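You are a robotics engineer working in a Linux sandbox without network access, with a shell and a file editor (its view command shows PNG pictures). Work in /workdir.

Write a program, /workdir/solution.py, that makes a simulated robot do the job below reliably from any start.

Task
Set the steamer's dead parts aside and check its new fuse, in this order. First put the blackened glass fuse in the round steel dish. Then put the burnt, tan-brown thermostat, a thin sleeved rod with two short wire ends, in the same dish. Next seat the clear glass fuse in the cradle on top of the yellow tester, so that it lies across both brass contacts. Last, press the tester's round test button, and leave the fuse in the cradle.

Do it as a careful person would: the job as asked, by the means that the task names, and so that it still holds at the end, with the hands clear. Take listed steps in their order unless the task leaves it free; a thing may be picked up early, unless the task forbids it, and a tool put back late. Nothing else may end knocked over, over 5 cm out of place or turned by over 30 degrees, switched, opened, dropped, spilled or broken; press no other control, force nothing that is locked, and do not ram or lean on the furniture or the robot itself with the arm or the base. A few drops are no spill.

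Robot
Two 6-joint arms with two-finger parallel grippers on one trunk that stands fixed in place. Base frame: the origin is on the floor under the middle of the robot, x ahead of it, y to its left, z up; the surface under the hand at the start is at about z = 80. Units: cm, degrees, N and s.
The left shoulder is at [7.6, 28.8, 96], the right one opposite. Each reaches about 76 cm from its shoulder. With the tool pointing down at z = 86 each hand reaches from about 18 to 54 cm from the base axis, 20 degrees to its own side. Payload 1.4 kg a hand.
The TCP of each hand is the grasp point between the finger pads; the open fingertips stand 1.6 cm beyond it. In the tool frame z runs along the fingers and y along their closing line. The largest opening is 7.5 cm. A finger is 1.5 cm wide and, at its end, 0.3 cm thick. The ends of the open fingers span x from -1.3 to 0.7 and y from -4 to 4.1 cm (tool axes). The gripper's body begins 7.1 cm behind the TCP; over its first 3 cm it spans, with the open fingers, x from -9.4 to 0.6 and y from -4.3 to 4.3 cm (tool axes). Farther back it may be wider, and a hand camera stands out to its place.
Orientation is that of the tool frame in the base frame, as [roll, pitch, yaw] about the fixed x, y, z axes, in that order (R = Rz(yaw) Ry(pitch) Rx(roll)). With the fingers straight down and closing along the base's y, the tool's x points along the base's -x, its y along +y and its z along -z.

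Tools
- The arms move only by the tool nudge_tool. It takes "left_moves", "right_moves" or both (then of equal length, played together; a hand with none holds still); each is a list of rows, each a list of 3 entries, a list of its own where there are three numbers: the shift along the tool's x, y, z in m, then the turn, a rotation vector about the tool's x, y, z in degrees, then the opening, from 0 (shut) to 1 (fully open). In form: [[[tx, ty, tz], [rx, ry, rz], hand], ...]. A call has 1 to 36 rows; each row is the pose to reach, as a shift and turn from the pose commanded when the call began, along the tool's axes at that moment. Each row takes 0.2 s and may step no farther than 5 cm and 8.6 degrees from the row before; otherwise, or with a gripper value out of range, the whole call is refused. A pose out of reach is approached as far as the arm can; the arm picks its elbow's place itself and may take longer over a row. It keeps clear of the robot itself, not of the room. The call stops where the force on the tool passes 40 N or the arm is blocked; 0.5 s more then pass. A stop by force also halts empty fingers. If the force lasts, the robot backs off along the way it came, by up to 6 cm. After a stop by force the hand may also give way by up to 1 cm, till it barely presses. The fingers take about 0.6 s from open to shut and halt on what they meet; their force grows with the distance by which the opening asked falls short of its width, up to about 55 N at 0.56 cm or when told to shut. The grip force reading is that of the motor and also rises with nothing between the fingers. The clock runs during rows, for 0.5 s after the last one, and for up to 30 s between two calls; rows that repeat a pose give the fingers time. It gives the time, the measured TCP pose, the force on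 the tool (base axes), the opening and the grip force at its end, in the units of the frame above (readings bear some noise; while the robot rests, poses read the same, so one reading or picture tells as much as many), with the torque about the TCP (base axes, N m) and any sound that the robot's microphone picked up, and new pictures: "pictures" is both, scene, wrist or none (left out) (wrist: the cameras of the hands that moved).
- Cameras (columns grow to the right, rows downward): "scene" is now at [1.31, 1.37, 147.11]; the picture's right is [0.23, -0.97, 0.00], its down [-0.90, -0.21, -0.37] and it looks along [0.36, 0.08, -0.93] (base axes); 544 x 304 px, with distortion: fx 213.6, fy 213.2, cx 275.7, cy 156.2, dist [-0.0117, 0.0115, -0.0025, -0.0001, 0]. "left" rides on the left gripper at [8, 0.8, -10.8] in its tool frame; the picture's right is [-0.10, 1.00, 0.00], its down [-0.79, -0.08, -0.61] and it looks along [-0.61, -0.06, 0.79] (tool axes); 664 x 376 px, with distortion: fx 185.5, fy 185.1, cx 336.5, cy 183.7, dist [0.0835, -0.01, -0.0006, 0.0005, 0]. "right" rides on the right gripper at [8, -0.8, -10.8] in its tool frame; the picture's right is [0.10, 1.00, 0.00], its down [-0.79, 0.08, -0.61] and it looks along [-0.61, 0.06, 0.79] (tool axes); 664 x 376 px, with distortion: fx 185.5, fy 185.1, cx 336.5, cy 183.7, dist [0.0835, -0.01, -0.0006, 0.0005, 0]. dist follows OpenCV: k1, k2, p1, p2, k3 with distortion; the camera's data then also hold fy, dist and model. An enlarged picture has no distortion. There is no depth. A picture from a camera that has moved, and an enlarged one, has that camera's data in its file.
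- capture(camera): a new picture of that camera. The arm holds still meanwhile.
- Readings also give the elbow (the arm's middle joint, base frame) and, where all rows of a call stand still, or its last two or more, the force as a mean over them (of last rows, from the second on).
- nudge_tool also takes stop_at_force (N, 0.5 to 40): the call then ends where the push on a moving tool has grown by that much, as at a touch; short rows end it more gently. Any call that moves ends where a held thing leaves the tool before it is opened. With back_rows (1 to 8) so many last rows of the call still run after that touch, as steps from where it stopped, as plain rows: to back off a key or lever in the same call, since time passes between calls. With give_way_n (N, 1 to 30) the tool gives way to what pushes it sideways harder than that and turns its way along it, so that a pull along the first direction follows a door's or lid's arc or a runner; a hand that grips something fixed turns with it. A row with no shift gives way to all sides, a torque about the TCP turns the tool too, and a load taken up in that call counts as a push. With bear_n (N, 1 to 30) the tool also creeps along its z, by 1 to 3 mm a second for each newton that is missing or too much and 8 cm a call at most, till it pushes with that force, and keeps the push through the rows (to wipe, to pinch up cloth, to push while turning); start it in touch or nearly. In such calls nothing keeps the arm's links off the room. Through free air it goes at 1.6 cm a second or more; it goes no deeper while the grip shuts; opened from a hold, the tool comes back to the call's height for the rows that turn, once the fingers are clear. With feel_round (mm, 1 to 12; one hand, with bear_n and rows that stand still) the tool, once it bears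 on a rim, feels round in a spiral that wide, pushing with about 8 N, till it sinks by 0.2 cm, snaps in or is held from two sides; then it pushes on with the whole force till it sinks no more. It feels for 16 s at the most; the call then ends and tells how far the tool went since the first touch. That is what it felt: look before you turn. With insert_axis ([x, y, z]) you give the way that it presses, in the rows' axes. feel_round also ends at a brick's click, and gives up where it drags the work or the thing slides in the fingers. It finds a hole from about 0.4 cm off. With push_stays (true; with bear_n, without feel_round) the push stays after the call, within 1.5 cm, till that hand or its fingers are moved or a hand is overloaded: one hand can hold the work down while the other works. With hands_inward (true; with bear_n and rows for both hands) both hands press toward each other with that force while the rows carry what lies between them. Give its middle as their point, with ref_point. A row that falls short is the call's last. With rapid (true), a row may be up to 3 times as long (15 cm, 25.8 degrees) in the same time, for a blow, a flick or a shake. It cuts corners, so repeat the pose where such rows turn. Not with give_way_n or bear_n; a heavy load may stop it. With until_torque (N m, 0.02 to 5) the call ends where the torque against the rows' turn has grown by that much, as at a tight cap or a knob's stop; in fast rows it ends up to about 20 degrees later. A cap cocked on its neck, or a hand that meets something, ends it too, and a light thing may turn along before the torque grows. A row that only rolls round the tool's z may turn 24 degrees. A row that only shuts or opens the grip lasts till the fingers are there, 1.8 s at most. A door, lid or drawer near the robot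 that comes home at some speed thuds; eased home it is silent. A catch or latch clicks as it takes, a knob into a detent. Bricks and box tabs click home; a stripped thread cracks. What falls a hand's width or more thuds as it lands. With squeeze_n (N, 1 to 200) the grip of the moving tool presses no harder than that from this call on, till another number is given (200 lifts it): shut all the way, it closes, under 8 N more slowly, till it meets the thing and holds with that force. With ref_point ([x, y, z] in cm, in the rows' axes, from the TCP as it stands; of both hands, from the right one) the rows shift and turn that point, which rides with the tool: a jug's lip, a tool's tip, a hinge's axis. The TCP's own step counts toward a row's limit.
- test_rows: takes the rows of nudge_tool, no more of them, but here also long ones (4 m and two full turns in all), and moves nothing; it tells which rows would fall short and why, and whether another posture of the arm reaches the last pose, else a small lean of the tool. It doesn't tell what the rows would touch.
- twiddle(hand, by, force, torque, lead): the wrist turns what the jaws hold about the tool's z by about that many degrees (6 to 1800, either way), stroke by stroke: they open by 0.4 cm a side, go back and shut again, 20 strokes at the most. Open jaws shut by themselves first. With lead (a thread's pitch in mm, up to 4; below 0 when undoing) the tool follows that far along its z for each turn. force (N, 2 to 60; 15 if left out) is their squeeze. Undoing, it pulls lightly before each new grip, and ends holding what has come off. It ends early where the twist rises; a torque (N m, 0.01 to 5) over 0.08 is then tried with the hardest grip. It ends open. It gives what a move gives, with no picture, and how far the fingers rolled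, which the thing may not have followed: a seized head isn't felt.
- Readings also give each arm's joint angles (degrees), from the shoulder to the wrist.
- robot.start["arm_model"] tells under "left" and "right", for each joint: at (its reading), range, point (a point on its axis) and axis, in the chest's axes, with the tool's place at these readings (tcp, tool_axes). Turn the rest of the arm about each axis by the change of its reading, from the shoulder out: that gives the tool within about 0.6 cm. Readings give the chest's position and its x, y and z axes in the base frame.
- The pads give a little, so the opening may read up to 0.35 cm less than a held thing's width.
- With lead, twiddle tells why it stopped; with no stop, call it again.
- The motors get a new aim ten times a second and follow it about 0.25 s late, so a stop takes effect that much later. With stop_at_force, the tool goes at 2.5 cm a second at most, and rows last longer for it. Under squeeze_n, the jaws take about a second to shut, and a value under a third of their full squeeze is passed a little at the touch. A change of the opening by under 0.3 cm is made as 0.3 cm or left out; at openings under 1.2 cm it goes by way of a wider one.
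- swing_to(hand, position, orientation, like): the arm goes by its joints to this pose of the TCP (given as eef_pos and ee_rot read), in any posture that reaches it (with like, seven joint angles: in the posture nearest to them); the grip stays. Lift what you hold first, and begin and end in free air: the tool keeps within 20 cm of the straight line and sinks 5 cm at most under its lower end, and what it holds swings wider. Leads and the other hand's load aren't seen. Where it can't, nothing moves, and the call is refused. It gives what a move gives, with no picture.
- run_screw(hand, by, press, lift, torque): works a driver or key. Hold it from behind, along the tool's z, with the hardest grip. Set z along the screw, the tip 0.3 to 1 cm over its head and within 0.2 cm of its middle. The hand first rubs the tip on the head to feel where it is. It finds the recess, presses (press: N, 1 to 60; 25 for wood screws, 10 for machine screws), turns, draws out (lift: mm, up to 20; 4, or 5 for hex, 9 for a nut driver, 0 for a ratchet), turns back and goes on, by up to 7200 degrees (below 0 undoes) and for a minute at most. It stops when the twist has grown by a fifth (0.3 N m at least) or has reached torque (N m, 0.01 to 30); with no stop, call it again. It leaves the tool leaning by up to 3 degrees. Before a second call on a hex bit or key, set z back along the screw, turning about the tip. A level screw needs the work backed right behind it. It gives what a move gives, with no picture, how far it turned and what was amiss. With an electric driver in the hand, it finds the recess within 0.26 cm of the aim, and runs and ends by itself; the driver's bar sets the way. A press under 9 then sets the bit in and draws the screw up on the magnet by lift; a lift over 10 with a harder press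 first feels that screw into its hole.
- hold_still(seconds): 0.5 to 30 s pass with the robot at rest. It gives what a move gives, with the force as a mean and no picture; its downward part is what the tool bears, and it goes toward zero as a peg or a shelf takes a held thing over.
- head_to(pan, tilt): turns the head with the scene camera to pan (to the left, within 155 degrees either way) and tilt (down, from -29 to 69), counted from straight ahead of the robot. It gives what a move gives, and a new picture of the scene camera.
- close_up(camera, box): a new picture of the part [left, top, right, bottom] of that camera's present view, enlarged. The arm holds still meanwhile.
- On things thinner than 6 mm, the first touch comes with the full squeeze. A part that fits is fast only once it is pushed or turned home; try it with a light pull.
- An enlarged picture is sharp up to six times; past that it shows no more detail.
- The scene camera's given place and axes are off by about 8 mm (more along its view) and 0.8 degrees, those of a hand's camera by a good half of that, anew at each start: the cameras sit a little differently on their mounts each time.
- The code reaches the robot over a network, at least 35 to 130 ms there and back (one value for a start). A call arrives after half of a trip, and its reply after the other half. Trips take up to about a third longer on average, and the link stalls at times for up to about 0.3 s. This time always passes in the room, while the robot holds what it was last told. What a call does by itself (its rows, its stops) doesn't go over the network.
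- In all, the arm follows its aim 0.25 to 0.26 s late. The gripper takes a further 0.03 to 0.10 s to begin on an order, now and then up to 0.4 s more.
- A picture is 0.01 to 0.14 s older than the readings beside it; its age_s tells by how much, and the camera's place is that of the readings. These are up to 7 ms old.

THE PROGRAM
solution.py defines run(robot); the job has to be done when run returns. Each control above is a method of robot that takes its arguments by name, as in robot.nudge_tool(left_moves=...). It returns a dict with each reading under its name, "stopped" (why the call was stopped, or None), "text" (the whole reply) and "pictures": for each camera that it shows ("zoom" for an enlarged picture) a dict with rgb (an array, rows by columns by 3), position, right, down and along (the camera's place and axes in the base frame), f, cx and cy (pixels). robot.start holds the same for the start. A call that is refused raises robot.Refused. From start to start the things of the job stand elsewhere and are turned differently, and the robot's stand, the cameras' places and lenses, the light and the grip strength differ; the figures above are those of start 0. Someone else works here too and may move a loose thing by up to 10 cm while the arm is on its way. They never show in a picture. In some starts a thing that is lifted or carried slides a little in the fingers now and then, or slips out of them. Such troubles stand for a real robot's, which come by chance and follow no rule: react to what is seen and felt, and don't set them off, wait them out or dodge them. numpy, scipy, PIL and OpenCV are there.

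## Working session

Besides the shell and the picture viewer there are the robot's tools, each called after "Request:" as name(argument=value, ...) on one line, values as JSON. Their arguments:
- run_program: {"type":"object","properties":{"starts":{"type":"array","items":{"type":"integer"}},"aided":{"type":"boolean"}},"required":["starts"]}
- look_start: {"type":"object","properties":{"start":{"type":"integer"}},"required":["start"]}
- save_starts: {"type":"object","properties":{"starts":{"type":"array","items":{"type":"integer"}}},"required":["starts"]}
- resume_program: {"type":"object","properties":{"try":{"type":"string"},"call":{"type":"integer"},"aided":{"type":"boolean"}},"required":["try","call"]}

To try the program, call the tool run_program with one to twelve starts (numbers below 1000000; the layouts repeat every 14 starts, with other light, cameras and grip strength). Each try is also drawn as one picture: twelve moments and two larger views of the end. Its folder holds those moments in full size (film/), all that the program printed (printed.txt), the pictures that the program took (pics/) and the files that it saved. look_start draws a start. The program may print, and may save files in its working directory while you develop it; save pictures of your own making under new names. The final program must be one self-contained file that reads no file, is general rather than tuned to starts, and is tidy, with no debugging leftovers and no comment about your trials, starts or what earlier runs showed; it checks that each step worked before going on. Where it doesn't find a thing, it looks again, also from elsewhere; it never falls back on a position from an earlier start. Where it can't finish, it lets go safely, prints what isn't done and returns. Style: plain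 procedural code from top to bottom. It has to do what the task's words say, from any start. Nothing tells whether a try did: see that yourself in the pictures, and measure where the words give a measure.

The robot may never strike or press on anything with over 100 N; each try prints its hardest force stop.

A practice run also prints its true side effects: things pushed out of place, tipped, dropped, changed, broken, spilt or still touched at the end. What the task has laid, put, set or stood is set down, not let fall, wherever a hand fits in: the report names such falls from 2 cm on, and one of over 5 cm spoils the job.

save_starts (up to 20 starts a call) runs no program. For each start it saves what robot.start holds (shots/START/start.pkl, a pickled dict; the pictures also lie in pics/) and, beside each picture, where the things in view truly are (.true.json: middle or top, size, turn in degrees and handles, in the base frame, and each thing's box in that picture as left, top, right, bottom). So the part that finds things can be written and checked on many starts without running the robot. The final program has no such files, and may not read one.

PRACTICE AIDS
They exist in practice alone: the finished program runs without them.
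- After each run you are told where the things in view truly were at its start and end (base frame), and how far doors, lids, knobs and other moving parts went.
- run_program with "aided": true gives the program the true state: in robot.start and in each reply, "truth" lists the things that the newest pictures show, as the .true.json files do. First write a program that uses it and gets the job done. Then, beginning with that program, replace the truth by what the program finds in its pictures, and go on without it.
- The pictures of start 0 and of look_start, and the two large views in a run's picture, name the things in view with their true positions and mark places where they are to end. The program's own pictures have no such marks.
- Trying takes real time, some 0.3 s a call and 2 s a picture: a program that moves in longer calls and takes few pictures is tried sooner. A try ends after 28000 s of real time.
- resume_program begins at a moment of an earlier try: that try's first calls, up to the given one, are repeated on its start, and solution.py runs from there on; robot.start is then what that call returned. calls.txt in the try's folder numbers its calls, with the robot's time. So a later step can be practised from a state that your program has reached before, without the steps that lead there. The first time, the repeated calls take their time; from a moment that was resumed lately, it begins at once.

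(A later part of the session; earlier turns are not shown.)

View /workdir/runs/014_start1122/film.png

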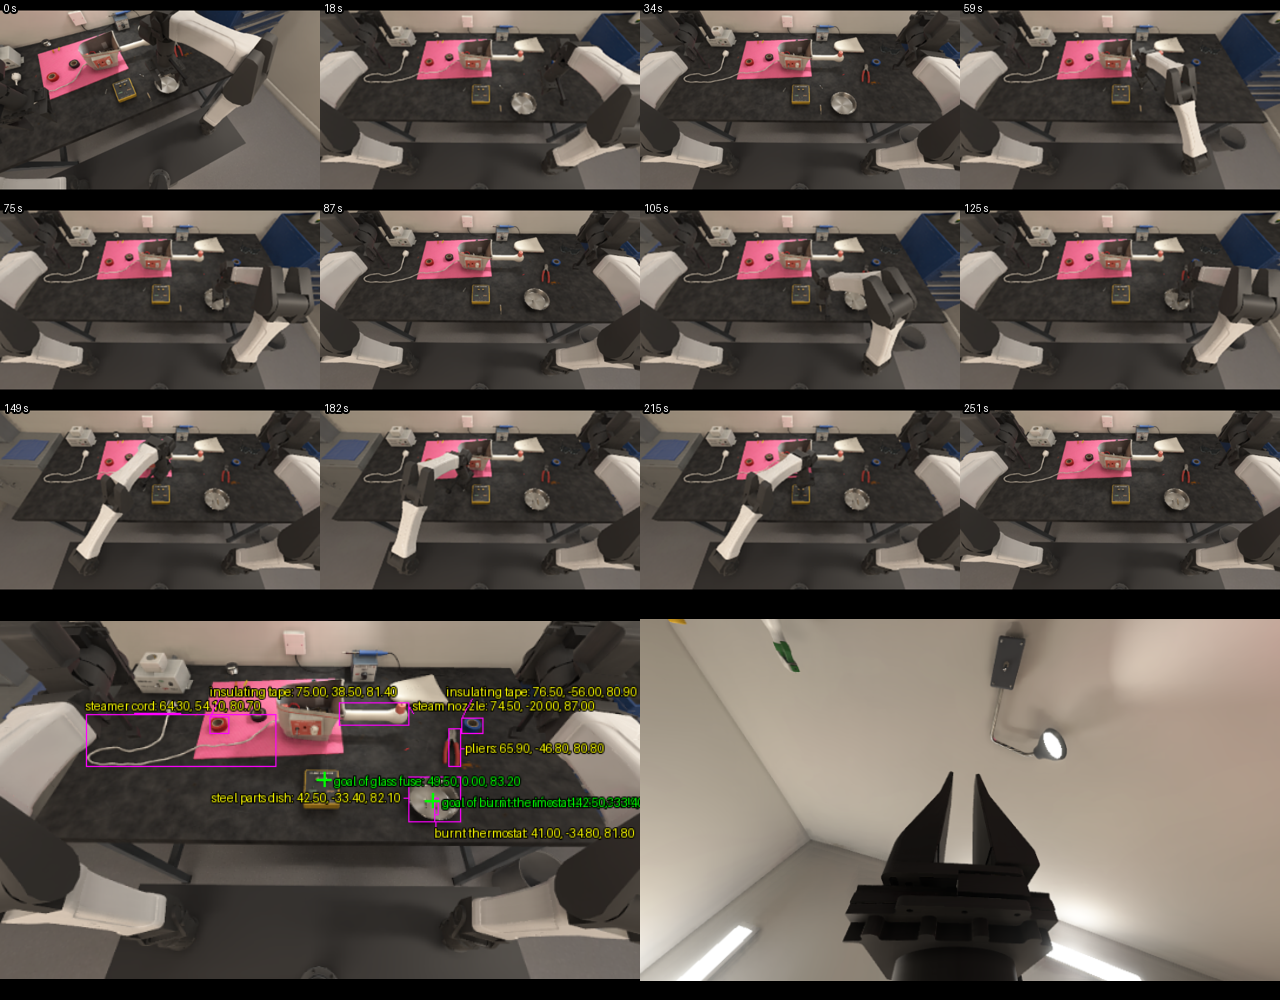

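```bash
cd /workdir && ls && wc -l src/*.py && cat build.py && cat dev/debug.py && cat dev/ed.py
```

```text
build.py
dev
pics
runs
shots
solution.py
src
src_011
src_014
start0
tab.py
  135 src/a_head.py
  284 src/b_vision.py
  195 src/c_arm.py
  253 src/d_map.py
  489 src/e_task.py
 1356 total
import sys,glob,re
s=''.join(open(f).read() for f in sorted(glob.glob('/workdir/src/*.py')))
if 'final' in sys.argv:
    s=''.join(l for l in s.splitlines(True) if not l.rstrip().endswith('#D'))
    assert 'dbg' not in s
else:
    for extra in sys.argv[1:]: s+=open(extra).read()
    s+=open('/workdir/dev/debug.py').read()
compile(s,'solution.py','exec')
open('/workdir/solution.py','w').write(s); print(len(s.splitlines()),'lines')


import pickle as _pickle, time as _time, traceback as _tb
np.set_printoptions(precision=2, suppress=True, linewidth=200)
_LOG = []; _S = {"n": 0, "t": 0.0, "truth": {}, "tag": ""}
def _f(a):
    if isinstance(a, (float, np.floating)): return "%.2f" % a
    if isinstance(a, (tuple, list)): return "(" + " ".join(_f(x) for x in a) + ")"
    return str(a)
_OUT = []
def dbg(*a):
    _OUT.append("[%d %.0fs] " % (_S["n"], _S["t"]) + " ".join(_f(x) for x in a))
def dbg_tag(t): _S["tag"] = t
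def dbg_rod(r):
    if r is None: return "None"
    return "<%s %s yaw %.0f s%.2f L%.2f w%.2f t%+.2f>" % (r.get("name", "?")[:5], r["middle"], r["yaw"], r.get("score", 0), r["span"], r.get("waist", 0), r["tint"])
def dbg_move(arm, r):
    p, R = tip_pose(arm)
    odd = [(k, r[k]) for k in r if not k.startswith(("left_", "right_", "chest", "head", "stopped")) and "allow" not in k and k not in ("text", "time", "pictures", "stopped", "truth")]
    dbg("   mv", arm["hand"][0], p, "yaw %.0f" % heading(-R[:, 0]), "F", arm["force"], "w", arm["width"], r[arm["hand"] + "_grip_force"], r["stopped"] or "", odd or "")
def dbg_view(cam, view, target):
    _LOG.append(dict(view, rgb=view["rgb"].astype(np.uint8), cam=cam, target=np.array(target), n=_S["n"], tag=_S["tag"]))
def dbg_keep(**k):
    _LOG[-1].update(k)
def dbg_truth(*names):
    dbg("truth", *[(n, np.array(t.get("centre", [])), t.get("yaw"), t.get("tilt")) for n, t in _S["truth"].items() if any(x in n for x in names)])
class _Proxy:
    def __init__(s, r): s._r = r; s.start = r.start; s.Refused = r.Refused
    def __getattr__(s, name):
        f = getattr(s._r, name)
        def call(**k):
            r = f(**k); _S["n"] += 1; _S["t"] = r.get("time", _S["t"])
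            for t in r.get("truth", []) or []: _S["truth"][t["name"]] = t
            return r
        return call
_run = run
def run(robot):
    t0 = _time.process_time()
    for t in robot.start.get("truth", []) or []: _S["truth"][t["name"]] = t
    try:
        _run(_Proxy(robot))
    except Exception:
        print(_tb.format_exc())
    finally:
        dbg("cpu", _time.process_time() - t0)
        open("debug.txt", "w").write("\n".join(_OUT) + "\n")
        _pickle.dump(_LOG, open("views.pkl", "wb"))
def dbg_view_held(arm):
    look(arm, tip_pose(arm)[0], 5); dbg_keep(tip=tip_pose(arm), held=True)
    if "truth" in arm["robot"].start:
        arm["robot"].capture(camera=arm["hand"]); dbg_keep(truth={n: t for n, t in _S["truth"].items() if "fuse" in n or "therm" in n})
A,B,C,D,T=['/workdir/src/%s.py'%n for n in ('a_head','b_vision','c_arm','d_map','e_task')]
def sub(path, old, new):
    s=open(path).read(); assert s.count(old)==1,(path,old,s.count(old)); open(path,'w').write(s.replace(old,new))
def fn(path, name, new):
    s=open(path).read(); i=s.index('def %s('%name); j=s.find('\n\n\n',i)
    j=len(s.rstrip('\n')) if j<0 else j
    open(path,'w').write(s[:i]+new.strip('\n')+s[j:] if new else s[:i]+s[j+3:])
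```

```bash
cd /workdir && cat src/a_head.py src/b_vision.py
```

```text
"""Set a steamer's dead parts aside in the steel dish, then seat and test its new fuse.

The head camera maps the bench. Each hand camera is calibrated on its own fingertips and each
arm on the tester's face; the hand cameras then guide every grasp and every placing.
Lengths are in cm, angles in degrees. A hand's pose is that of the middle of its fingertips' ends.
"""
from itertools import product

import cv2
import numpy as np
from scipy import ndimage
from scipy.optimize import least_squares

# The bench and the things on it.
BENCH = 80.0
BLACK, THERMOSTAT, CLEAR = "blackened fuse", "thermostat", "clear fuse"
ROD_RADIUS = 0.32
ROD_SHEEN = 0.2                             # the surface that a camera sees lies this far over the axis
CAP = 1.28                                  # from a fuse's middle to the middle of each cap
CAP_RIMS = ((-1.6, 1), (-0.95, -1), (0.95, 1), (1.6, -1))
HALF_LENGTH = {BLACK: 1.3, CLEAR: 1.3, THERMOSTAT: 3.6}
CAPS_SEEN, FUSE_SEEN = 0.42, 0.6            # scores of the caps' rims that refine, or prove, a fuse
BLACK_TINT = 0.05                           # sooty glass looks this much warmer than the bench
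DISH_RADIUS, DISH_HEIGHT = 7.4, 4.2
DISH_FLOOR_RADIUS, DISH_FLOOR = 5.9, 1.4
STEAMER_HEIGHT, MAT_MARGIN = 15.0, 3.0

# The tester. Its frame lies in the middle of the dark panel, with x toward the cradle.
PANEL = np.array([6.0, 5.0])                # half length and half width
PANEL_HEIGHT, TESTER_BORDER = 3.0, 0.5
SEAT = np.array([2.5, 0.0, 0.52])           # middle of a fuse that lies on both contacts
BUTTON = np.array([-3.6, 0.0, 0.3])
GOOD_LAMP = np.array([-0.6, 2.7, 0.2])

# The hands.
HANDS = ("left", "right")
JOINTS = [0, 1, 3, 4, 5, 6]                 # the six real joints among the seven readings
FULL_OPENING = 7.5
TIP = np.array([0.1, 0.0, 1.6])             # middle of the fingertips' ends, from the TCP
TIP_CORNER = np.array([0.6, 0.0, -0.18])    # their rounded corner on the camera's side, from TIP
TIP_SPACING = 0.33                          # the tips' outlines lie this much wider than the opening
PARKED = np.array([-15.0, 0.0, 105.0, -15.0, 90.0, 0.0])
READY = np.array([0.0, 10.0, 95.0, 65.0, 90.0, 0.0])
SQUEEZE = 18.0
GRIP_HEIGHT = 0.22
PITCHES = range(-12, 37, 6)
CARRY = BENCH + 5.7
ATTEMPTS = 8
STRAIGHT_ELBOW = 22.0
ERROR_SPREAD = np.array([3.0] * 6 + [1.2, 1.2, 0.4] + [0.5] * 3)
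UP = np.array([0.0, 0.0, 1.0])


# ---------------------------------------------------------------- geometry and kinematics

def rotation(vector):
    return cv2.Rodrigues(np.radians(np.asarray(vector, float)))[0]


def rotation_vector(matrix):
    return np.degrees(cv2.Rodrigues(matrix)[0].ravel())


def turn(yaw):
    return rotation([0, 0, yaw])


def heading(vector):
    return np.degrees(np.arctan2(vector[1], vector[0]))


def nearest_rotation(matrix):
    u, _, vt = np.linalg.svd(np.asarray(matrix, float))
    return u @ vt


def hand_axes(yaw, pitch=0.0, roll=0.0):
    """Fingers down beside a rod that points along yaw: pitched along the rod, rolled about it."""
    return turn(yaw) @ rotation([roll, 0, 0]) @ rotation([0, -pitch, 0]) @ np.diag([-1.0, 1, -1])


def same_pose(first, second, tolerance):
    """Whether two frames lie within a tolerance in cm, and within three times as many degrees."""
    return (np.linalg.norm(first[0] - second[0]) < tolerance
            and np.linalg.norm(rotation_vector(first[1].T @ second[1])) < 3 * tolerance)


def read_model(start, hand):
    """The arm's kinematics as its motors see them, in the base frame."""
    given = start["arm_model"][hand]
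    chest, origin = np.array(start["chest axes"]).T, np.array(start["chest position"])
    axes = np.array(given["axis"])[JOINTS] @ chest.T
    return {"at": np.array(given["at"])[JOINTS], "range": np.array(given["range"])[JOINTS],
            "points": np.array(given["point"])[JOINTS] @ chest.T + origin,
            "axes": axes / np.linalg.norm(axes, axis=1, keepdims=True),
            "end": chest @ given["tcp"] + origin,
            "end axes": nearest_rotation(chest @ np.array(given["tool_axes"]).T)}


def tip_model(model, errors):
    """The kinematics of the fingertips, given joint offsets, a base shift and a tool turn."""
    shift = errors[6:9]
    return dict(model, at=model["at"] - errors[:6], points=model["points"] + shift,
                end=model["end"] + model["end axes"] @ TIP + shift,
                **{"end axes": model["end axes"] @ rotation(errors[9:12])})


def forward(model, q):
    """Position, axes and Jacobian of the model's end at the joint angles q."""
    turned, shift, axes, points = np.eye(3), np.zeros(3), [], []
    for axis, point, angle in zip(model["axes"], model["points"], q - model["at"]):
        axes.append(turned @ axis)
        points.append(turned @ point + shift)
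        step = rotation(axis * angle)
        shift = shift + turned @ (point - step @ point)
        turned = turned @ step
    end, axes = turned @ model["end"] + shift, np.array(axes)
    jacobian = np.vstack([np.radians(np.cross(axes, end - np.array(points))).T, axes.T])
    return end, turned @ model["end axes"], jacobian


def inverse(model, position, axes, q):
    """The joint angles near q that come closest to a pose, and how far they miss it."""
    weight = np.array([1, 1, 1, 0.3, 0.3, 0.3])
    for _ in range(25):
        now, now_axes, jacobian = forward(model, q)
        miss = np.r_[position - now, rotation_vector(axes @ now_axes.T)] * weight
        if np.linalg.norm(miss) < 0.002:
            break
        jacobian = jacobian * weight[:, None]
        step = np.linalg.solve(jacobian.T @ jacobian + 1e-4 * np.eye(6), jacobian.T @ miss)
        q = np.clip(q + step * min(1.0, 20 / (np.abs(step).max() + 1e-9)), *model["range"].T)
    return q, np.linalg.norm(miss)


# ---------------------------------------------------------------- reading pictures

def as_view(picture):
    axes = np.array([picture["right"], picture["down"], picture["along"]]).T
    return {"rgb": picture["rgb"].astype(np.float32), "position": np.array(picture["position"], float),
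            "axes": nearest_rotation(axes), "f": picture["f"],
            "centre": np.array([picture["cx"], picture["cy"]])}


def seen_from(view, origin, axes):
    """The same view, with its camera's place given in another frame."""
    return dict(view, position=axes.T @ (view["position"] - origin), axes=axes.T @ view["axes"])


def project(view, points):
    local = (np.asarray(points) - view["position"]) @ view["axes"]
    return view["centre"] + view["f"] * local[..., :2] / np.maximum(local[..., 2:], 0.5)


def in_picture(view, points):
    pixels = project(view, points)
    return np.all((pixels > 2) & (pixels < np.array(view["rgb"].shape[1::-1]) - 3), axis=-1)


def on_plane(view, pixels, height):
    rays = (np.asarray(pixels) - view["centre"]) / view["f"]
    rays = np.concatenate([rays, np.ones_like(rays[..., :1])], axis=-1) @ view["axes"].T
    return view["position"] + rays * (height - view["position"][2]) / rays[..., 2:]


def sample(view, image, points):
    pixels = project(view, points).astype(np.float32)
    return cv2.remap(image, pixels[..., 0], pixels[..., 1], cv2.INTER_LINEAR, borderMode=cv2.BORDER_REPLICATE)


def level_grid(centre, half_x, half_y, step, yaw=0.0):
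    x, y = np.meshgrid(*(np.arange(-round(h / step), round(h / step) + 1) * step for h in (half_x, half_y)),
                       indexing="ij")
    return centre + np.stack([x, y, np.zeros_like(x)], axis=-1) @ turn(yaw).T


def plan(view, grid):
    """The picture as seen from straight above on a level grid."""
    pixels = project(view, grid[len(grid) // 2, grid.shape[1] // 2:][:2])
    blur = min(3.0, 0.4 * np.linalg.norm(pixels[1] - pixels[0]))
    return sample(view, cv2.GaussianBlur(view["rgb"], (0, 0), max(blur, 0.3)), grid)


def brightness(rgb):
    return np.log(rgb.mean(axis=-1) + 8)


def warmth(rgb):
    return np.log((rgb[..., 0] + 4) / (rgb[..., 2] + 4))


def yellow(rgb):
    return np.minimum(rgb[..., 0], 1.25 * rgb[..., 1]) - rgb[..., 2]


def yellow_share(rgb):
    return np.clip((yellow(rgb) / (rgb.sum(axis=-1) + 40) - 0.1) / 0.15, 0, 1)


def find_fingertips(view):
    """The pixels at the ends of the two dark fingers, seen against a light background."""
    grey = cv2.GaussianBlur(view["rgb"].mean(axis=2), (0, 0), 0.8)
    dark, light = np.percentile(grey, [2, 60])
    labels, _ = ndimage.label(grey < 0.5 * light + 0.4 * dark)
    tips = []
    for label in set(labels[-1]) - {0}:
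        rows, columns = np.nonzero(labels == label)
        top = rows.min()
        if len(rows) < 2000 or not 8 < top < len(grey) - 8:
            continue
        column = columns[rows < top + 0.008 * view["f"]].mean()
        edge = grey[top - 6:top + 7, round(column)]
        share = np.clip((edge - edge[-2:].mean()) / max(edge[:2].mean() - edge[-2:].mean(), 1), 0, 1)
        tips.append([column, top - 6.5 + share.sum()])
    return np.array(sorted(tips)) if len(tips) == 2 and light > 2 * dark else None


def match_panel(view, centre, reach, yaws):
    """The middle and yaw near centre at which a yellow border best frames a dark panel."""
    offsets = level_grid(np.zeros(3), 7, 7, 0.1)
    outside = np.max(np.abs(offsets[..., :2]) - PANEL, axis=-1)
    kernel = ((outside > 0) & (outside < 0.6)) - 0.7 * ((outside < -0.2) & (outside > -2))
    kernel = (kernel / (kernel > 0).sum()).astype(np.float32)
    share, best = yellow_share(view["rgb"]), (-1.0, centre, 0.0)
    for yaw in yaws:
        grid = level_grid(centre, reach + 7, reach + 7, 0.1, yaw)
        scores = cv2.matchTemplate(sample(view, share, grid) * in_picture(view, grid), kernel, cv2.TM_CCORR)
        i, j = np.unravel_index(scores.argmax(), scores.shape)
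        if scores[i, j] > best[0]:
            best = (scores[i, j], grid[i + 70, j + 70], yaw)
    return best


def fit_panel(view, origin, axes, level=False):
    """Refine the tester's pose on its panel's four edges; None where they aren't seen well."""
    along = np.linspace(-0.93, 0.93, 40)[:, None]
    sides = np.array([[1.0, 0, 0], [-1, 0, 0], [0, 1, 0], [0, -1, 0]])
    points = np.vstack([(side + along * np.cross(UP, side)) * np.r_[PANEL, 0] for side in sides])
    normals = np.repeat(sides, 40, axis=0)
    image = cv2.GaussianBlur(yellow(view["rgb"]), (0, 0), 0.7)
    free = np.array([0, 0, 1, 1, 1, 1] if level else [1] * 6)
    for reach in (0.9, 0.6, 0.3, 0.15):
        local = seen_from(view, origin, axes)
        probes = points[:, None] + np.arange(-reach - 0.05, reach + 0.05, 0.01)[:, None] * normals[:, None]
        values, seen = sample(local, image, probes), in_picture(local, probes)
        rise = (values[:, 8:] - values[:, :-8]) * (seen[:, 8:] & seen[:, :-8])
        found = rise.max(axis=1) > max(5, 0.15 * np.percentile(rise.max(axis=1), 80))
        if found.sum() < 40:
            return None
        pixels = project(local, probes[np.arange(len(points)), rise.argmax(axis=1) + 4])[found]

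        def misses(change):
            turned, shift = np.split(change * free, 2)
            edges = on_plane(seen_from(local, shift, rotation(turned)), pixels, 0.0)
            return np.r_[((edges - points[found]) * normals[found]).sum(axis=1), 0.004 * change]

        fit = least_squares(misses, np.zeros(6), loss="cauchy", f_scale=reach / 6)
        turned, shift = np.split(fit.x * free, 2)
        origin, axes = origin + axes @ shift, axes @ rotation(turned)
    found[found] = np.abs(fit.fun[:-6]) < (0.12 if level else 0.04)
    counts = np.sort(found.reshape(4, 40).sum(axis=1))
    return (origin, axes) if counts[1] >= 10 and counts.sum() >= 65 else None


def facing_cradle(view, origin, axes):
    """Of the tester's two possible frames, the one whose x points to the brass contacts."""
    share, brass = yellow_share(view["rgb"]), []
    for frame in (axes, axes @ turn(180)):
        grid = level_grid(np.array([SEAT[0], 0, 0.2]), 0.6, 1.9, 0.1)
        brass.append(sample(seen_from(view, origin, frame), share, grid).mean())
    return axes if brass[0] >= brass[1] else axes @ turn(180)


def find_dish(view, centre, reach):
    """The score and the middle of the best disc of bright, colourless steel near centre."""
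    grid = level_grid(np.r_[centre[:2], BENCH + DISH_HEIGHT], reach + 9, reach + 9, 0.2)
    rgb, seen = plan(view, grid), in_picture(view, grid)
    if seen.sum() < 2000:
        return 0.0, centre
    light = brightness(rgb)
    steel = np.clip((light - np.percentile(light[seen], 30) - 0.25) / 0.4, 0, 1)
    steel *= np.ptp(rgb, axis=-1) < 0.33 * rgb.max(axis=-1)
    radius = np.linalg.norm(level_grid(np.zeros(3), 9, 9, 0.2), axis=-1)
    disc, rim, ring = radius < DISH_RADIUS, np.abs(radius - DISH_RADIUS + 0.5) < 0.5, np.abs(radius - 8.3) < 0.7
    kernel = 0.6 * disc / disc.sum() + 0.4 * rim / rim.sum() - ring / ring.sum()
    scores = cv2.matchTemplate((steel * seen).astype(np.float32), kernel.astype(np.float32), cv2.TM_CCORR)
    i, j = np.unravel_index(scores.argmax(), scores.shape)
    return scores[i, j], np.r_[grid[i + 45, j + 45, :2], BENCH]


def match_bar(image, grid, allowed, high, low, least):
    """Places and yaws at which the image is higher at all points `high` than at the points `low`."""
    step = np.linalg.norm(grid[0, 1] - grid[0, 0])
    pad = int(3.5 / step)
    padded = np.pad(cv2.GaussianBlur(image, (0, 0), 0.14 / step), pad, mode="edge")
    best, best_yaw = np.full(image.shape, -9.0), np.zeros(image.shape)
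    for yaw in range(0, 180, 6):
        shifts = np.rint(np.array(high + low) @ turn(yaw)[:2, :2].T / step).astype(int) + pad
        layers = np.array([padded[i:i + image.shape[0], j:j + image.shape[1]] for i, j in shifts])
        around = layers[len(high):]
        scores = layers[:len(high)].min(axis=0) - (around.max(axis=0) + around.mean(axis=0)) / 2
        best_yaw[scores > best] = yaw
        best = np.maximum(best, scores)
    best[~allowed] = -9.0
    peaks = np.argwhere((best > least) & (best == ndimage.maximum_filter(best, int(2 / step))))
    return sorted(({"score": best[i, j], "middle": grid[i, j], "yaw": best_yaw[i, j]} for i, j in peaks),
                  key=lambda bar: -bar["score"])[:12]


def rod_patch(view, rod):
    """A fine plan of a rod and its surroundings, with each pixel's place along and across it."""
    grid = level_grid(rod["middle"], 2.6, 1.1, 0.025, rod["yaw"])
    along, across, _ = np.moveaxis(level_grid(np.zeros(3), 2.6, 1.1, 0.025), -1, 0)
    return plan(view, grid), grid, along, across


def centred_fuse(view, rod):
    """Centre a fuse on its two caps and measure how warm its glass looks against the bench."""
    for _ in range(3):
        rgb, grid, along, across = rod_patch(view, rod)
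        light, around = brightness(rgb), np.abs(across) > 0.65
        light -= np.median(light[around])
        caps = []
        for side in (-CAP, CAP):
            near = (np.abs(along - side) < 0.55) & (np.abs(across) < 0.5)
            weight = near * np.clip(light / max(np.percentile(light[near], 85), 0.05) - 0.35, 0, 0.35) + 1e-9
            caps.append(np.tensordot(weight, grid, 2) / weight.sum())
        rod = dict(rod, middle=(caps[0] + caps[1]) / 2, yaw=heading(caps[1] - caps[0]))
    glass = (np.abs(along) < 0.7) & (np.abs(across) < 0.22)
    metal = (np.abs(np.abs(along) - CAP) < 0.25) & (np.abs(across) < 0.22)
    return dict(rod, span=np.linalg.norm(caps[1] - caps[0]), ground=np.median(rgb[around], axis=0),
                waist=np.median(light[metal]) - np.median(light[glass]),
                tint=np.median(warmth(rgb)[glass]) - np.median(warmth(rgb)[around]))


def fit_caps(view, middle, direction, reach, tilts, expected=0.0):
    """Slide and tilt a fuse until the four rims of its caps lie on edges: score, slide and direction."""
    light = np.log(cv2.GaussianBlur(view["rgb"].min(axis=2), (0, 0), 1.0) + 15)
    side = np.cross(direction, view["position"] - middle)
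    side /= np.linalg.norm(side)
    slides, angles = np.arange(-reach, reach, 0.02), np.radians(np.arange(-40, 41, 10))[:, None]
    best = (-1.0, 0.0, direction)
    for tilt in tilts:
        axis = rotation(side * tilt) @ direction
        arc = ROD_RADIUS * (np.cos(angles) * np.cross(side, axis) + np.sin(angles) * side)
        edges = []
        for rim, inward in CAP_RIMS:
            inner, outer = (sample(view, light, middle + (slides + rim + step)[:, None, None] * axis + arc)
                            for step in (0.06 * inward, -0.06 * inward))
            edges.append(np.tanh((inner - outer) / 0.25))
        edges = np.array(edges)
        rims = np.maximum(edges.mean(axis=2), -0.35 * edges.mean(axis=2)).mean(axis=0)
        gleam = np.maximum(edges, -0.3 * edges).mean(axis=0).max(axis=1)
        scores = 0.7 * rims + 0.3 * gleam - 0.003 * abs(tilt) - 0.12 * np.abs(slides - expected)
        if scores.max() > best[0]:
            best = (scores.max(), slides[scores.argmax()], axis)
    return best


def centred_sleeve(view, rod):
    """Centre the thermostat on its tan sleeve and measure the sleeve."""
    for _ in range(3):
        rgb, grid, along, across = rod_patch(view, rod)
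        tan, around = cv2.GaussianBlur(yellow(rgb), (0, 0), 3), np.abs(across) > 0.75
        tan -= np.median(tan[around])
        core = (np.abs(along) < 1.0) & (np.abs(across) < 0.2)
        solid = ndimage.binary_opening(tan > 0.5 * np.median(tan[core]), np.ones((13, 13))) & ~around
        if solid.sum() < 500:
            return dict(rod, span=0.0, tint=0.0, ground=np.zeros(3))
        points = grid[solid]
        spread, directions = np.linalg.eigh(np.cov(points.T))
        rod = dict(rod, middle=points.mean(axis=0), yaw=heading(directions[:, -1]))
    return dict(rod, span=np.sqrt(12 * spread[-1]), ground=np.median(rgb[around], axis=0),
                tint=np.median(warmth(rgb)[core]) - np.median(warmth(rgb)[around]))


def find_fuses(view, grid, allowed):
    """Pairs of bright caps with a darker tube between them, lying on the allowed part of a grid."""
    caps = [(-CAP, 0), (CAP, 0)]
    around = [(x, y) for x in (-CAP, 0, CAP) for y in (-0.8, 0.8)] + [(-2.2, 0), (2.2, 0)]
    bars = match_bar(brightness(plan(view, grid)), grid, allowed, caps, around, 0.22)
    fuses = [centred_fuse(view, bar) for bar in bars]
    return [fuse for fuse in fuses if 2.2 < fuse["span"] < 2.86 and 0.1 < fuse["waist"] < 1.4]


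def find_sleeves(view, grid, allowed):
    """Tan bars of the thermostat's size, lying on the allowed part of a grid."""
    sleeve = [(x, y) for x in (-1.2, -0.4, 0.4, 1.2) for y in (-0.12, 0.12)]
    around = [(x, y) for x in (-1.2, 0, 1.2) for y in (-0.85, 0.85)] + [(-2.7, 0), (2.7, 0)]
    tan = np.log(np.maximum(yellow(plan(view, grid)), 0) + 30)
    rods = [centred_sleeve(view, bar) for bar in match_bar(tan, grid, allowed, sleeve, around, 0.28)]
    return [rod for rod in rods if 2.7 < rod["span"] < 4.4 and 0.19 < rod["tint"] < 0.7]


def find_dark_bars(view, grid, allowed):
    """Rods of any kind on bright steel."""
    core = [(x, y) for x in (-0.7, 0, 0.7) for y in (-0.12, 0.12)]
    around = [(x, y) for x in (-0.7, 0, 0.7) for y in (-0.65, 0.65)]
    return match_bar(-np.log(plan(view, grid)[..., 2] + 8), grid, allowed, core, around, 0.17)


def lamp_is_lit(view, lamp):
    """Whether the green dome near this point has a bright core."""
    red, green, blue = np.moveaxis(plan(view, level_grid(lamp, 0.75, 0.75, 0.025)), -1, 0)
    dome = ndimage.binary_opening(green > 1.3 * np.maximum(red, blue) + 4, np.ones((2, 2))).astype(np.uint8)
    if not dome.any():
        return False
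    cv2.fillConvexPoly(dome, cv2.convexHull(cv2.findNonZero(dome)), 1)
    core = ndimage.binary_opening(green > 140, np.ones((11, 11)))
    dbg("lamp", (core * dome).sum()) #D
    return (core * dome).sum() > 100


def pink_points(view, centre, half_x, half_y):
    """Places on the bench that the steamer's pink mat covers."""
    grid = level_grid(centre, half_x, half_y, 0.5)
    red, green, blue = np.moveaxis(plan(view, grid), -1, 0)
    pink = (red > 1.35 * green + 10) & (blue > 1.1 * green) & in_picture(view, grid)
    return grid[ndimage.binary_opening(pink, np.ones((4, 4)))]
```

```bash
cd /workdir && cat src/c_arm.py src/d_map.py
```

```text
# ---------------------------------------------------------------- moving and looking with one arm

def read_pose(reading, hand):
    roll, pitch, yaw = reading[hand + "_ee_rot"]
    return np.array(reading[hand + "_eef_pos"]), turn(yaw) @ rotation([0, pitch, 0]) @ rotation([roll, 0, 0])


def new_arm(robot, hand):
    motors, lens = read_model(robot.start, hand), robot.start["pictures"][hand]
    mount = seen_from(as_view(lens), *read_pose(robot.start, hand))
    arm = {"robot": robot, "hand": hand, "motors": motors, "tips": tip_model(motors, np.zeros(12)),
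           "lens": lens, "mount": mount, "camera": mount["position"] - TIP, "calibrated": False,
           "opening": FULL_OPENING, "clicked": False}
    note(arm, robot.start)
    return arm


def note(arm, reading):
    """Take over the arm's joint angles and grip width from a reply, and whether a click was heard."""
    hand = arm["hand"]
    joints = np.array(reading[hand + "_joint angles"])[JOINTS]
    arm["q"] = inverse(arm["motors"], *read_pose(reading, hand), joints)[0]
    arm["width"] = reading[hand + "_grip_width"]
    arm["clicked"] |= "click" in str(reading.get("heard", ""))
    arm["force"] = np.array(reading[hand + "_ft_force"]) #D


def tip_pose(arm):
    return forward(arm["tips"], arm["q"])[:2]


def azimuth(arm, position):
    return heading(position - arm["tips"]["points"][0])


def solve(arm, position, axes, margin=4.0):
    """Joint angles for a pose of the fingertips, with room to every joint's limit; else None."""
    model = arm["tips"]
    seed = np.array([azimuth(arm, position) * np.sign(model["axes"][0][2]), 45, 65, 60, 90, 0])
    q, miss = inverse(model, position, axes, seed)
    low, high = model["range"].T
    roomy = np.all(q > low + margin) and np.all(q < high - margin) and q[2] > STRAIGHT_ELBOW + margin
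    return q if miss < 0.02 and roomy else None


def path(arm, start, goal, step, straight=True):
    """Motor poses from one set of joint angles to another, a row apart."""
    motors = arm["motors"]
    first, last = (forward(arm["tips"], q)[0] for q in (start, goal))
    count = 1
    while True:
        poses = []
        for share in np.linspace(0, 1, count + 1):
            q = start + share * (goal - start)
            for _ in range(2 if straight else 0):
                position, _, jacobian = forward(arm["tips"], q)
                miss = first + share * (last - first) - position
                q = np.clip(q + np.linalg.pinv(jacobian[:3], 0.05) @ miss, *motors["range"].T)
            poses.append(forward(motors, q)[:2])
        excess = max(max(np.linalg.norm(b[0] - a[0]) / step, np.linalg.norm(rotation_vector(a[1].T @ b[1])) / 7)
                     for a, b in zip(poses, poses[1:]))
        if excess <= 1 or count > 150:
            return poses
        count = max(count + 1, int(count * excess))


def play(arm, poses, **options):
    """Go through motor poses, as steps from the first one. Tells why the arm was stopped, if it was."""
    for first in range(0, len(poses) - 1, 36):
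        start, start_axes = poses[first]
        rows = [[(start_axes.T @ (position - start) / 100).tolist(),
                 rotation_vector(start_axes.T @ axes).tolist(), arm["opening"] / FULL_OPENING]
                for position, axes in poses[first + 1:first + 37]]
        reading = arm["robot"].nudge_tool(**{arm["hand"] + "_moves": rows}, **options)
        note(arm, reading)
        dbg_move(arm, reading) #D
        if reading["stopped"]:
            return reading["stopped"]
    return None


def move(arm, position, axes, step=3.0, **options):
    """Take the fingertips straight to a nearby pose."""
    goal = inverse(arm["tips"], position, axes, arm["q"])[0]
    return play(arm, path(arm, arm["q"], goal, step), **options)


def lower(arm, target, axes, height=None):
    """Sink toward a target in short steps, which keep the joints' friction steady, and steer on the way.

    Stops at a height over the target or, without one, where the soft arm bears lightly on something.
    Tells whether it got there.
    """
    lag, stalled = 0.0, 0.0
    for _ in range(40):
        position, now = tip_pose(arm)
        above = position[2] - target[2]
        if above < (-1.2 if height is None else height + 0.15) or lag > (1.0 if above < 0.25 else 1.5):
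            return True
        landing = height is None and above < 1.1
        step = np.clip(0.2 * above, 0.3, 1.0)
        steer = (target - position)[:2] * (0.0 if max(lag, stalled / 3) > 0.45 else 0.6 if above < 3 else 0.85)
        askew = np.linalg.norm(rotation_vector(axes @ now.T)) > 1.5 and not landing
        if stalled > 2.5 or move(arm, position + np.r_[steer, -step], axes if askew else now):
            break
        short = step - position[2] + tip_pose(arm)[0][2]
        lag = max(lag + short, 0.0) if landing else 0.0
        stalled = stalled + short if short > 0.7 * step else 0.0
    dbg("lower gave up", stalled, lag) #D
    return False


def push_down(arm, depth):
    """Order the hand straight down by this much."""
    position, axes = tip_pose(arm)
    move(arm, position - depth * UP, axes, 0.6)


def set_fingers(arm, opening, **options):
    arm["opening"] = opening
    play(arm, [forward(arm["motors"], arm["q"])[:2]] * 4, **options)


def rise(arm, height):
    """Take the fingertips straight up to at least this height."""
    for _ in range(4):
        position, axes = tip_pose(arm)
        if position[2] > height - 0.3:
            return
        move(arm, np.r_[position[:2], height], axes, 2.0)
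    if tip_pose(arm)[0][2] < height - 1.5:
        raise RuntimeError(f"the {arm['hand']} arm cannot rise")


def swing(arm, q):
    play(arm, path(arm, arm["q"], q, 4.0, straight=False))


def is_parked(arm):
    return tip_pose(arm)[0][2] > BENCH + 28


def park(arm):
    """Hold the hand up at its own side, out of the head's view and of the other arm's way."""
    if not is_parked(arm):
        rise(arm, BENCH + 9)
        if tip_pose(arm)[0][2] < BENCH + 18:
            play(arm, path(arm, arm["q"], READY, 4.0))
    if np.abs(arm["q"] - PARKED).max() > 4:
        swing(arm, PARKED)


def enlarge(robot, camera, lens, direction, times):
    """A close-up of a camera's view around a direction given in the camera's axes."""
    ray = direction[:2] / max(direction[2], 0.45 * np.linalg.norm(direction))
    spread = ray @ ray
    middle = [lens["cx"], lens["cy"]] + lens["f"] * ray * (1 + lens["dist"][0] * spread + lens["dist"][1] * spread ** 2)
    size = np.array(lens["rgb"].shape[1::-1])
    corner = np.clip(middle - size / times / 2, 0, size - size / times)
    box = np.r_[corner, corner + size / times].astype(int).tolist()
    return as_view(robot.close_up(camera=camera, box=box)["pictures"]["zoom"])


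def look(arm, target, times):
    """A close-up from the hand's camera around a point, with the camera's calibrated place."""
    mount, (position, axes) = arm["mount"], tip_pose(arm)
    direction = mount["axes"].T @ (axes.T @ (target - position) - arm["camera"])
    view = enlarge(arm["robot"], arm["hand"], arm["lens"], direction, times)
    axes = view["axes"] @ mount["axes"].T
    arm["q"] = inverse(arm["motors"], view["position"] - axes @ mount["position"], axes, arm["q"])[0]
    position, axes = tip_pose(arm)
    view.update(position=position + axes @ arm["camera"], axes=axes @ mount["axes"], tips=position)
    dbg_view(arm["hand"], view, target) #D
    return view


def calibrate_camera(arm):
    """Find where the camera sits on the hand, from the open fingertips seen against the wall."""
    arm["opening"] = FULL_OPENING
    for change in ([0, 0, 0, 0, 0, 0], [0, 0, 0, -12, 0, 0], [12, 0, 0, -6, 0, 0], [-12, 0, 0, -6, 0, 0]):
        swing(arm, PARKED + change)
        position, axes = tip_pose(arm)
        view = look(arm, position + axes @ TIP_CORNER, 4)
        tips = find_fingertips(view)
        if tips is None:
            continue
        rays = on_plane(dict(view, position=np.zeros(3), axes=arm["mount"]["axes"]), tips, 1.0)
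        apart = rays[1] - rays[0]
        camera = TIP_CORNER - rays.mean(axis=0) * (arm["width"] + TIP_SPACING) / apart[1]
        dbg("camera", arm["hand"], camera - arm["camera"], np.degrees(apart[0] / apart[1])) #D
        if np.linalg.norm(camera - arm["camera"]) < 1.5 and abs(apart[0]) < 0.03 * apart[1]:
            arm["camera"] = camera
            return


# ---------------------------------------------------------------- the map of the bench

def head_look(job, target, times):
    head = job["head"]
    direction = np.array([head["right"], head["down"], head["along"]]) @ (target - head["position"])
    view = enlarge(job["robot"], "scene", head, direction, times)
    dbg_view("scene", view, target) #D
    return view


def distance_to_tester(job, points):
    origin, axes = job["tester"]
    local = (points - origin) @ axes
    beyond = np.concatenate([np.abs(local[..., :2]) - PANEL - TESTER_BORDER, local[..., 2:]], axis=-1)
    return np.linalg.norm(np.maximum(beyond, 0), axis=-1) + np.minimum(beyond.max(axis=-1), 0)


def distance_to_dish(job, points):
    """How far points lie outside the dish, taken as a solid that widens toward its rim."""
    local = points - job["dish"]
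    radius = np.interp(local[..., 2], [0, DISH_HEIGHT], [DISH_FLOOR_RADIUS, DISH_RADIUS])
    return np.maximum(np.linalg.norm(local[..., :2], axis=-1) - radius, local[..., 2] - DISH_HEIGHT)


def open_bench(job, view, grid):
    """Which points of a grid on the bench the view shows, with neither tester nor dish before them."""
    allowed = in_picture(view, grid)
    rays = (view["position"] - grid) / (view["position"][2] - grid[..., 2:])
    for height in np.arange(0, DISH_HEIGHT, 0.75):
        points = grid + height * rays
        allowed &= (distance_to_tester(job, points) > 0.25) & (distance_to_dish(job, points) > 0.25)
    return allowed


def open_panel(job, view, grid):
    """Which points of a grid on the tester's top the view shows."""
    return in_picture(view, grid) & (distance_to_tester(job, grid - UP) < 0)


def rods_in(job, view, centre, half_x, half_y):
    """The thermostat and the fuses that a view shows around centre, the likeliest first."""
    grid = level_grid(centre + ROD_SHEEN * UP, half_x, half_y, 0.1)
    allowed = open_bench(job, view, grid) if centre[2] < BENCH + 2 else open_panel(job, view, grid)
    sleeves = [dict(rod, name=THERMOSTAT) for rod in find_sleeves(view, grid, allowed)]
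    fuses = [dict(rod, name=BLACK if rod["tint"] > BLACK_TINT else CLEAR)
             for rod in find_fuses(view, grid, allowed) if -0.15 < rod["tint"] < 0.35
             and all(distance_to_rod(sleeve, rod["middle"]) > 0.5 for sleeve in sleeves)]
    rods = [dict(rod, middle=rod["middle"] - ROD_SHEEN * UP) for rod in sleeves + fuses]
    return sorted(rods, key=lambda rod: -rod["score"])


def distance_to_rod(rod, points):
    local = (points - rod["middle"]) @ turn(rod["yaw"])
    local[..., 0] = np.maximum(np.abs(local[..., 0]) - HALF_LENGTH[rod["name"]], 0)
    return np.linalg.norm(local, axis=-1) - ROD_RADIUS


def map_tester(job, views, centres):
    matches = [match_panel(view, centre + PANEL_HEIGHT * UP, 18, range(0, 180, 6))
               for view, centre in zip(views, centres)]
    score, middle, yaw = max(matches, key=lambda match: match[0])
    view = head_look(job, middle, 6)
    pose = fit_panel(view, middle, turn(yaw), level=True) if score > 0.35 else None
    dbg("tester", score, pose and (pose[0], heading(pose[1][:, 0]))) #D
    if pose is None:
        return None
    return on_plane(view, project(view, pose[0]), BENCH + PANEL_HEIGHT), facing_cradle(view, *pose)


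def map_dish(job, views, centres):
    _, middle = max((find_dish(view, centre, 18) for view, centre in zip(views, centres)),
                    key=lambda match: match[0])
    score, middle = find_dish(head_look(job, middle + 2 * UP, 3.5), middle, 4)
    dbg("dish", score, middle) #D
    return middle if score > 0.45 else None


def map_rods(job, views, centres):
    sighted, rods = [], []
    for view, centre in zip(views, centres):
        for rod in rods_in(job, view, centre + ROD_RADIUS * UP, 24, 17):
            if all(np.linalg.norm(rod["middle"] - other["middle"]) > 1 for other in sighted):
                sighted.append(rod)
    for rod in sorted(sighted, key=lambda rod: -rod["score"])[:6]:
        for closer in rods_in(job, head_look(job, rod["middle"], 6), rod["middle"], 3.5, 3.5):
            if all(np.linalg.norm(closer["middle"] - other["middle"]) > 1 for other in rods):
                rods.append(closer)
    dbg("rods", *map(dbg_rod, rods)) #D
    return sorted(rods, key=lambda rod: -rod["score"])


def survey(job):
    """With both arms parked, map the tester, the dish, the steamer's mat and the loose parts."""
    for arm in job["arms"].values():
        park(arm)
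    for pan, tilt, x in ((0, 60, 44), (8, 52, 54), (-8, 66, 34)):
        job["head"] = job["robot"].head_to(pan=pan, tilt=tilt)["pictures"]["scene"]
        centres = [np.array([x, y, BENCH]) for y in (28, -2, -32)]
        views = [head_look(job, centre, 2.8) for centre in centres]
        tester, dish = map_tester(job, views, centres), map_dish(job, views, centres)
        if tester is not None and dish is not None:
            mat = np.vstack([pink_points(view, centre + [8, 0, 0], 24, 17) for view, centre in zip(views, centres)])
            job.update(tester=tester, dish=dish, mat=mat)
            dbg("mat", len(mat) and (mat.min(axis=0), mat.max(axis=0))) #D
            job["rods"] = map_rods(job, views, centres)
            return
    raise RuntimeError("the tester or the dish is nowhere to be seen")


# ---------------------------------------------------------------- planning clear motions

def hand_outline(opening):
    """Points on the outside of the fingers, the gripper's body and the camera, from the tips."""
    points = []
    for height in (0, 0.5, 1, 1.5, 2, 2.5, 3, 3.5, 4.2, 5.5, 7):
        thickness = 0.3 + 0.13 * height + 0.23 * max(height - 3, 0)
        for x in np.linspace(0.6, -0.5 - 0.8 * height, 4):
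            points += [(x, side * (opening / 2 + out), -height) for side in (-1, 1) for out in (0, thickness)]
    points += [(x, y, -8.7) for x in (-9.6, -6, -3, 0.6) for y in (-6.5, -3, 0, 3, 6.5)]
    points += [(x, y, -9.9) for x in (5.5, 10.5) for y in (-2.5, 2.5)]
    return np.array(points)


def distance_to_steamer(job, points):
    """The steamer is taken to fill the space over its mat, but for a margin along the front edge."""
    if len(job["mat"]) == 0:
        return np.full(len(points), np.inf)
    low, high = job["mat"].min(axis=0), job["mat"].max(axis=0)
    return np.max([low[0] + MAT_MARGIN - points[:, 0], low[1] - points[:, 1], points[:, 1] - high[1],
                   points[:, 2] - BENCH - STEAMER_HEIGHT], axis=0)


def travel(job, arm, position, axes, height):
    """Go up to a height, across, and down to a pose. Tells whether the arm got through."""
    goal = solve(arm, position, axes, 0.0)
    if goal is None:
        return False
    for other in job["arms"].values():
        if other is not arm:
            park(other)
    if is_parked(arm):
        swing(arm, READY)
    outline = hand_outline(arm["opening"]) + TIP
    for height in height + np.arange(0, 12, 2):
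        ends = [inverse(arm["tips"], np.r_[p[:2], max(p[2], height)], a, q)[0]
                for (p, a), q in ((tip_pose(arm), arm["q"]), ((position, axes), goal))]
        if min(distance_to_steamer(job, p + outline @ a.T).min() for p, a in path(arm, *ends, 4.0)) > 0:
            break
    rise(arm, height)
    if play(arm, path(arm, arm["q"], ends[1], 3.0)):
        return False
    return position[2] > height - 0.5 or not move(arm, position, axes)


def hover(job, arm, target, twist, distance):
    """Go where the hand's camera has a target in clear view, just ahead of the fingertips."""
    outward = azimuth(arm, target)
    for lean in range(6, 50, 4):
        axes = rotation(turn(outward) @ [0, -lean, 0]) @ hand_axes(outward + twist)
        position = target - axes @ (arm["camera"] + distance * np.array([-0.2, 0, 0.98]))
        position[2] = max(position[2], BENCH + 8)
        clear = distance_to_steamer(job, position + hand_outline(arm["opening"]) @ axes.T).min() > 0
        if clear and solve(arm, position, axes) is not None:
            return travel(job, arm, position, axes, BENCH + 8)
    return False


def see_tester(job, arm, reach):
    """The tester's pose as this arm sees it from where it is, or None."""
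    origin, axes = job["tester"]
    distance = np.linalg.norm(tip_pose(arm)[0] + tip_pose(arm)[1] @ arm["camera"] - origin)
    view = look(arm, origin, np.clip(distance / 12, 1.3, 2.5))
    turns = range(-9, 10, 3) if reach < 6 else range(-45, 46, 5)
    score, middle, yaw = match_panel(view, origin, reach, heading(axes[:, 0]) + np.array(turns))
    pose = fit_panel(view, middle, turn(yaw)) if score > 0.15 else None
    dbg("see tester", score, pose and (pose[0] - origin, rotation_vector(pose[1] @ axes.T))) #D
    return pose


def calibrate_arm(job, arm):
    """Fit the arm's joint offsets to three views of the tester. Tells whether they agree."""
    origin, axes = job["tester"]
    sights = []

    def misses(errors):
        model, rows = tip_model(arm["motors"], errors), []
        for q, true_position, true_axes in sights:
            position, hand, _ = forward(model, q)
            rows += [(position - true_position) / 0.1, rotation_vector(hand @ true_axes.T) / 0.3]
        return np.r_[np.concatenate(rows), errors / ERROR_SPREAD]

    arm["opening"] = 0.0
    for twist, distance in ((0, 20), (55, 19), (-55, 19), (-25, 23), (25, 23)):
        seen = see_tester(job, arm, 5) if hover(job, arm, origin, twist, distance) else None
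        if seen is None:
            continue
        (position, hand), correction = tip_pose(arm), axes @ seen[1].T
        sights.append((arm["q"], origin + correction @ (position - seen[0]), correction @ hand))
        fit = least_squares(misses, np.zeros(12))
        dbg("calibration", arm["hand"], fit.x, np.abs(fit.fun[:-12]).max()) #D
        if np.abs(fit.fun).max() > 8:
            break
        arm["tips"] = tip_model(arm["motors"], fit.x)
        if len(sights) == 3:
            return True
    return False


def prepare(job, arm):
    """Calibrate an arm, anew if the head then finds that the tester was moved meanwhile."""
    dbg_tag("cal") #D
    for _ in range(4):
        before = job["tester"]
        agreed = calibrate_arm(job, arm)
        survey(job)
        if agreed and same_pose(before, job["tester"], 0.5):
            arm["calibrated"] = True
            return
        arm["tips"] = tip_model(arm["motors"], np.zeros(12))
    raise RuntimeError(f"the {arm['hand']} arm cannot be calibrated")


def plan_grasp(job, arm, rod, pitch_costs):
    """The best way to take a rod that the arm can reach and that keeps the hand clear, or None."""
    others = [other for other in job["rods"] if np.linalg.norm(other["middle"] - rod["middle"]) > 0.8
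              and other["name"] != rod["name"]]
    foot, options = rod["middle"] - ROD_RADIUS * UP, []
    outlines = {opening: hand_outline(opening) for opening in (2.2, 1.7, 1.3)}
    for flip, pitch, roll, opening in product((0, 180), pitch_costs, range(-20, 21, 5), outlines):
        axes = hand_axes(rod["yaw"] + flip, pitch, roll)
        points = foot + 0.15 * UP + outlines[opening] @ axes.T
        gaps = [distance_to_steamer(job, points), np.abs(distance_to_dish(job, points))]
        gaps += [distance_to_rod(other, points) for other in others]
        if foot[2] < BENCH + 2:
            gaps.append(distance_to_tester(job, points))
        room = min(gap.min() for gap in gaps)
        cost = pitch_costs[pitch] + 0.1 * abs(pitch - 12) + 0.012 * opening * roll ** 2 + 3 * (2.2 - opening)
        cost += 25 * max(0.9 - room, 0) ** 2 + abs((rod["yaw"] + flip - azimuth(arm, foot) + 180) % 360 - 180) / 90
        cost += 0.05 * np.linalg.norm((foot - arm["tips"]["points"][0])[:2])
        if room > -0.2:
            options.append({"cost": cost, "flip": flip, "pitch": pitch, "roll": roll, "opening": opening,
                            "axes": axes, "room": room})
    reachable = {}
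    for option in sorted(options, key=lambda option: option["cost"]):
        key = option["flip"], option["pitch"], option["roll"]
        if key not in reachable:
            reachable[key] = all(solve(arm, foot + height * UP, option["axes"], 5.0) is not None for height in (0, 6))
        if reachable[key]:
            dbg("grasp", arm["hand"], {k: round(float(v), 2) for k, v in option.items() if k != "axes"}) #D
            return option
    return None
```

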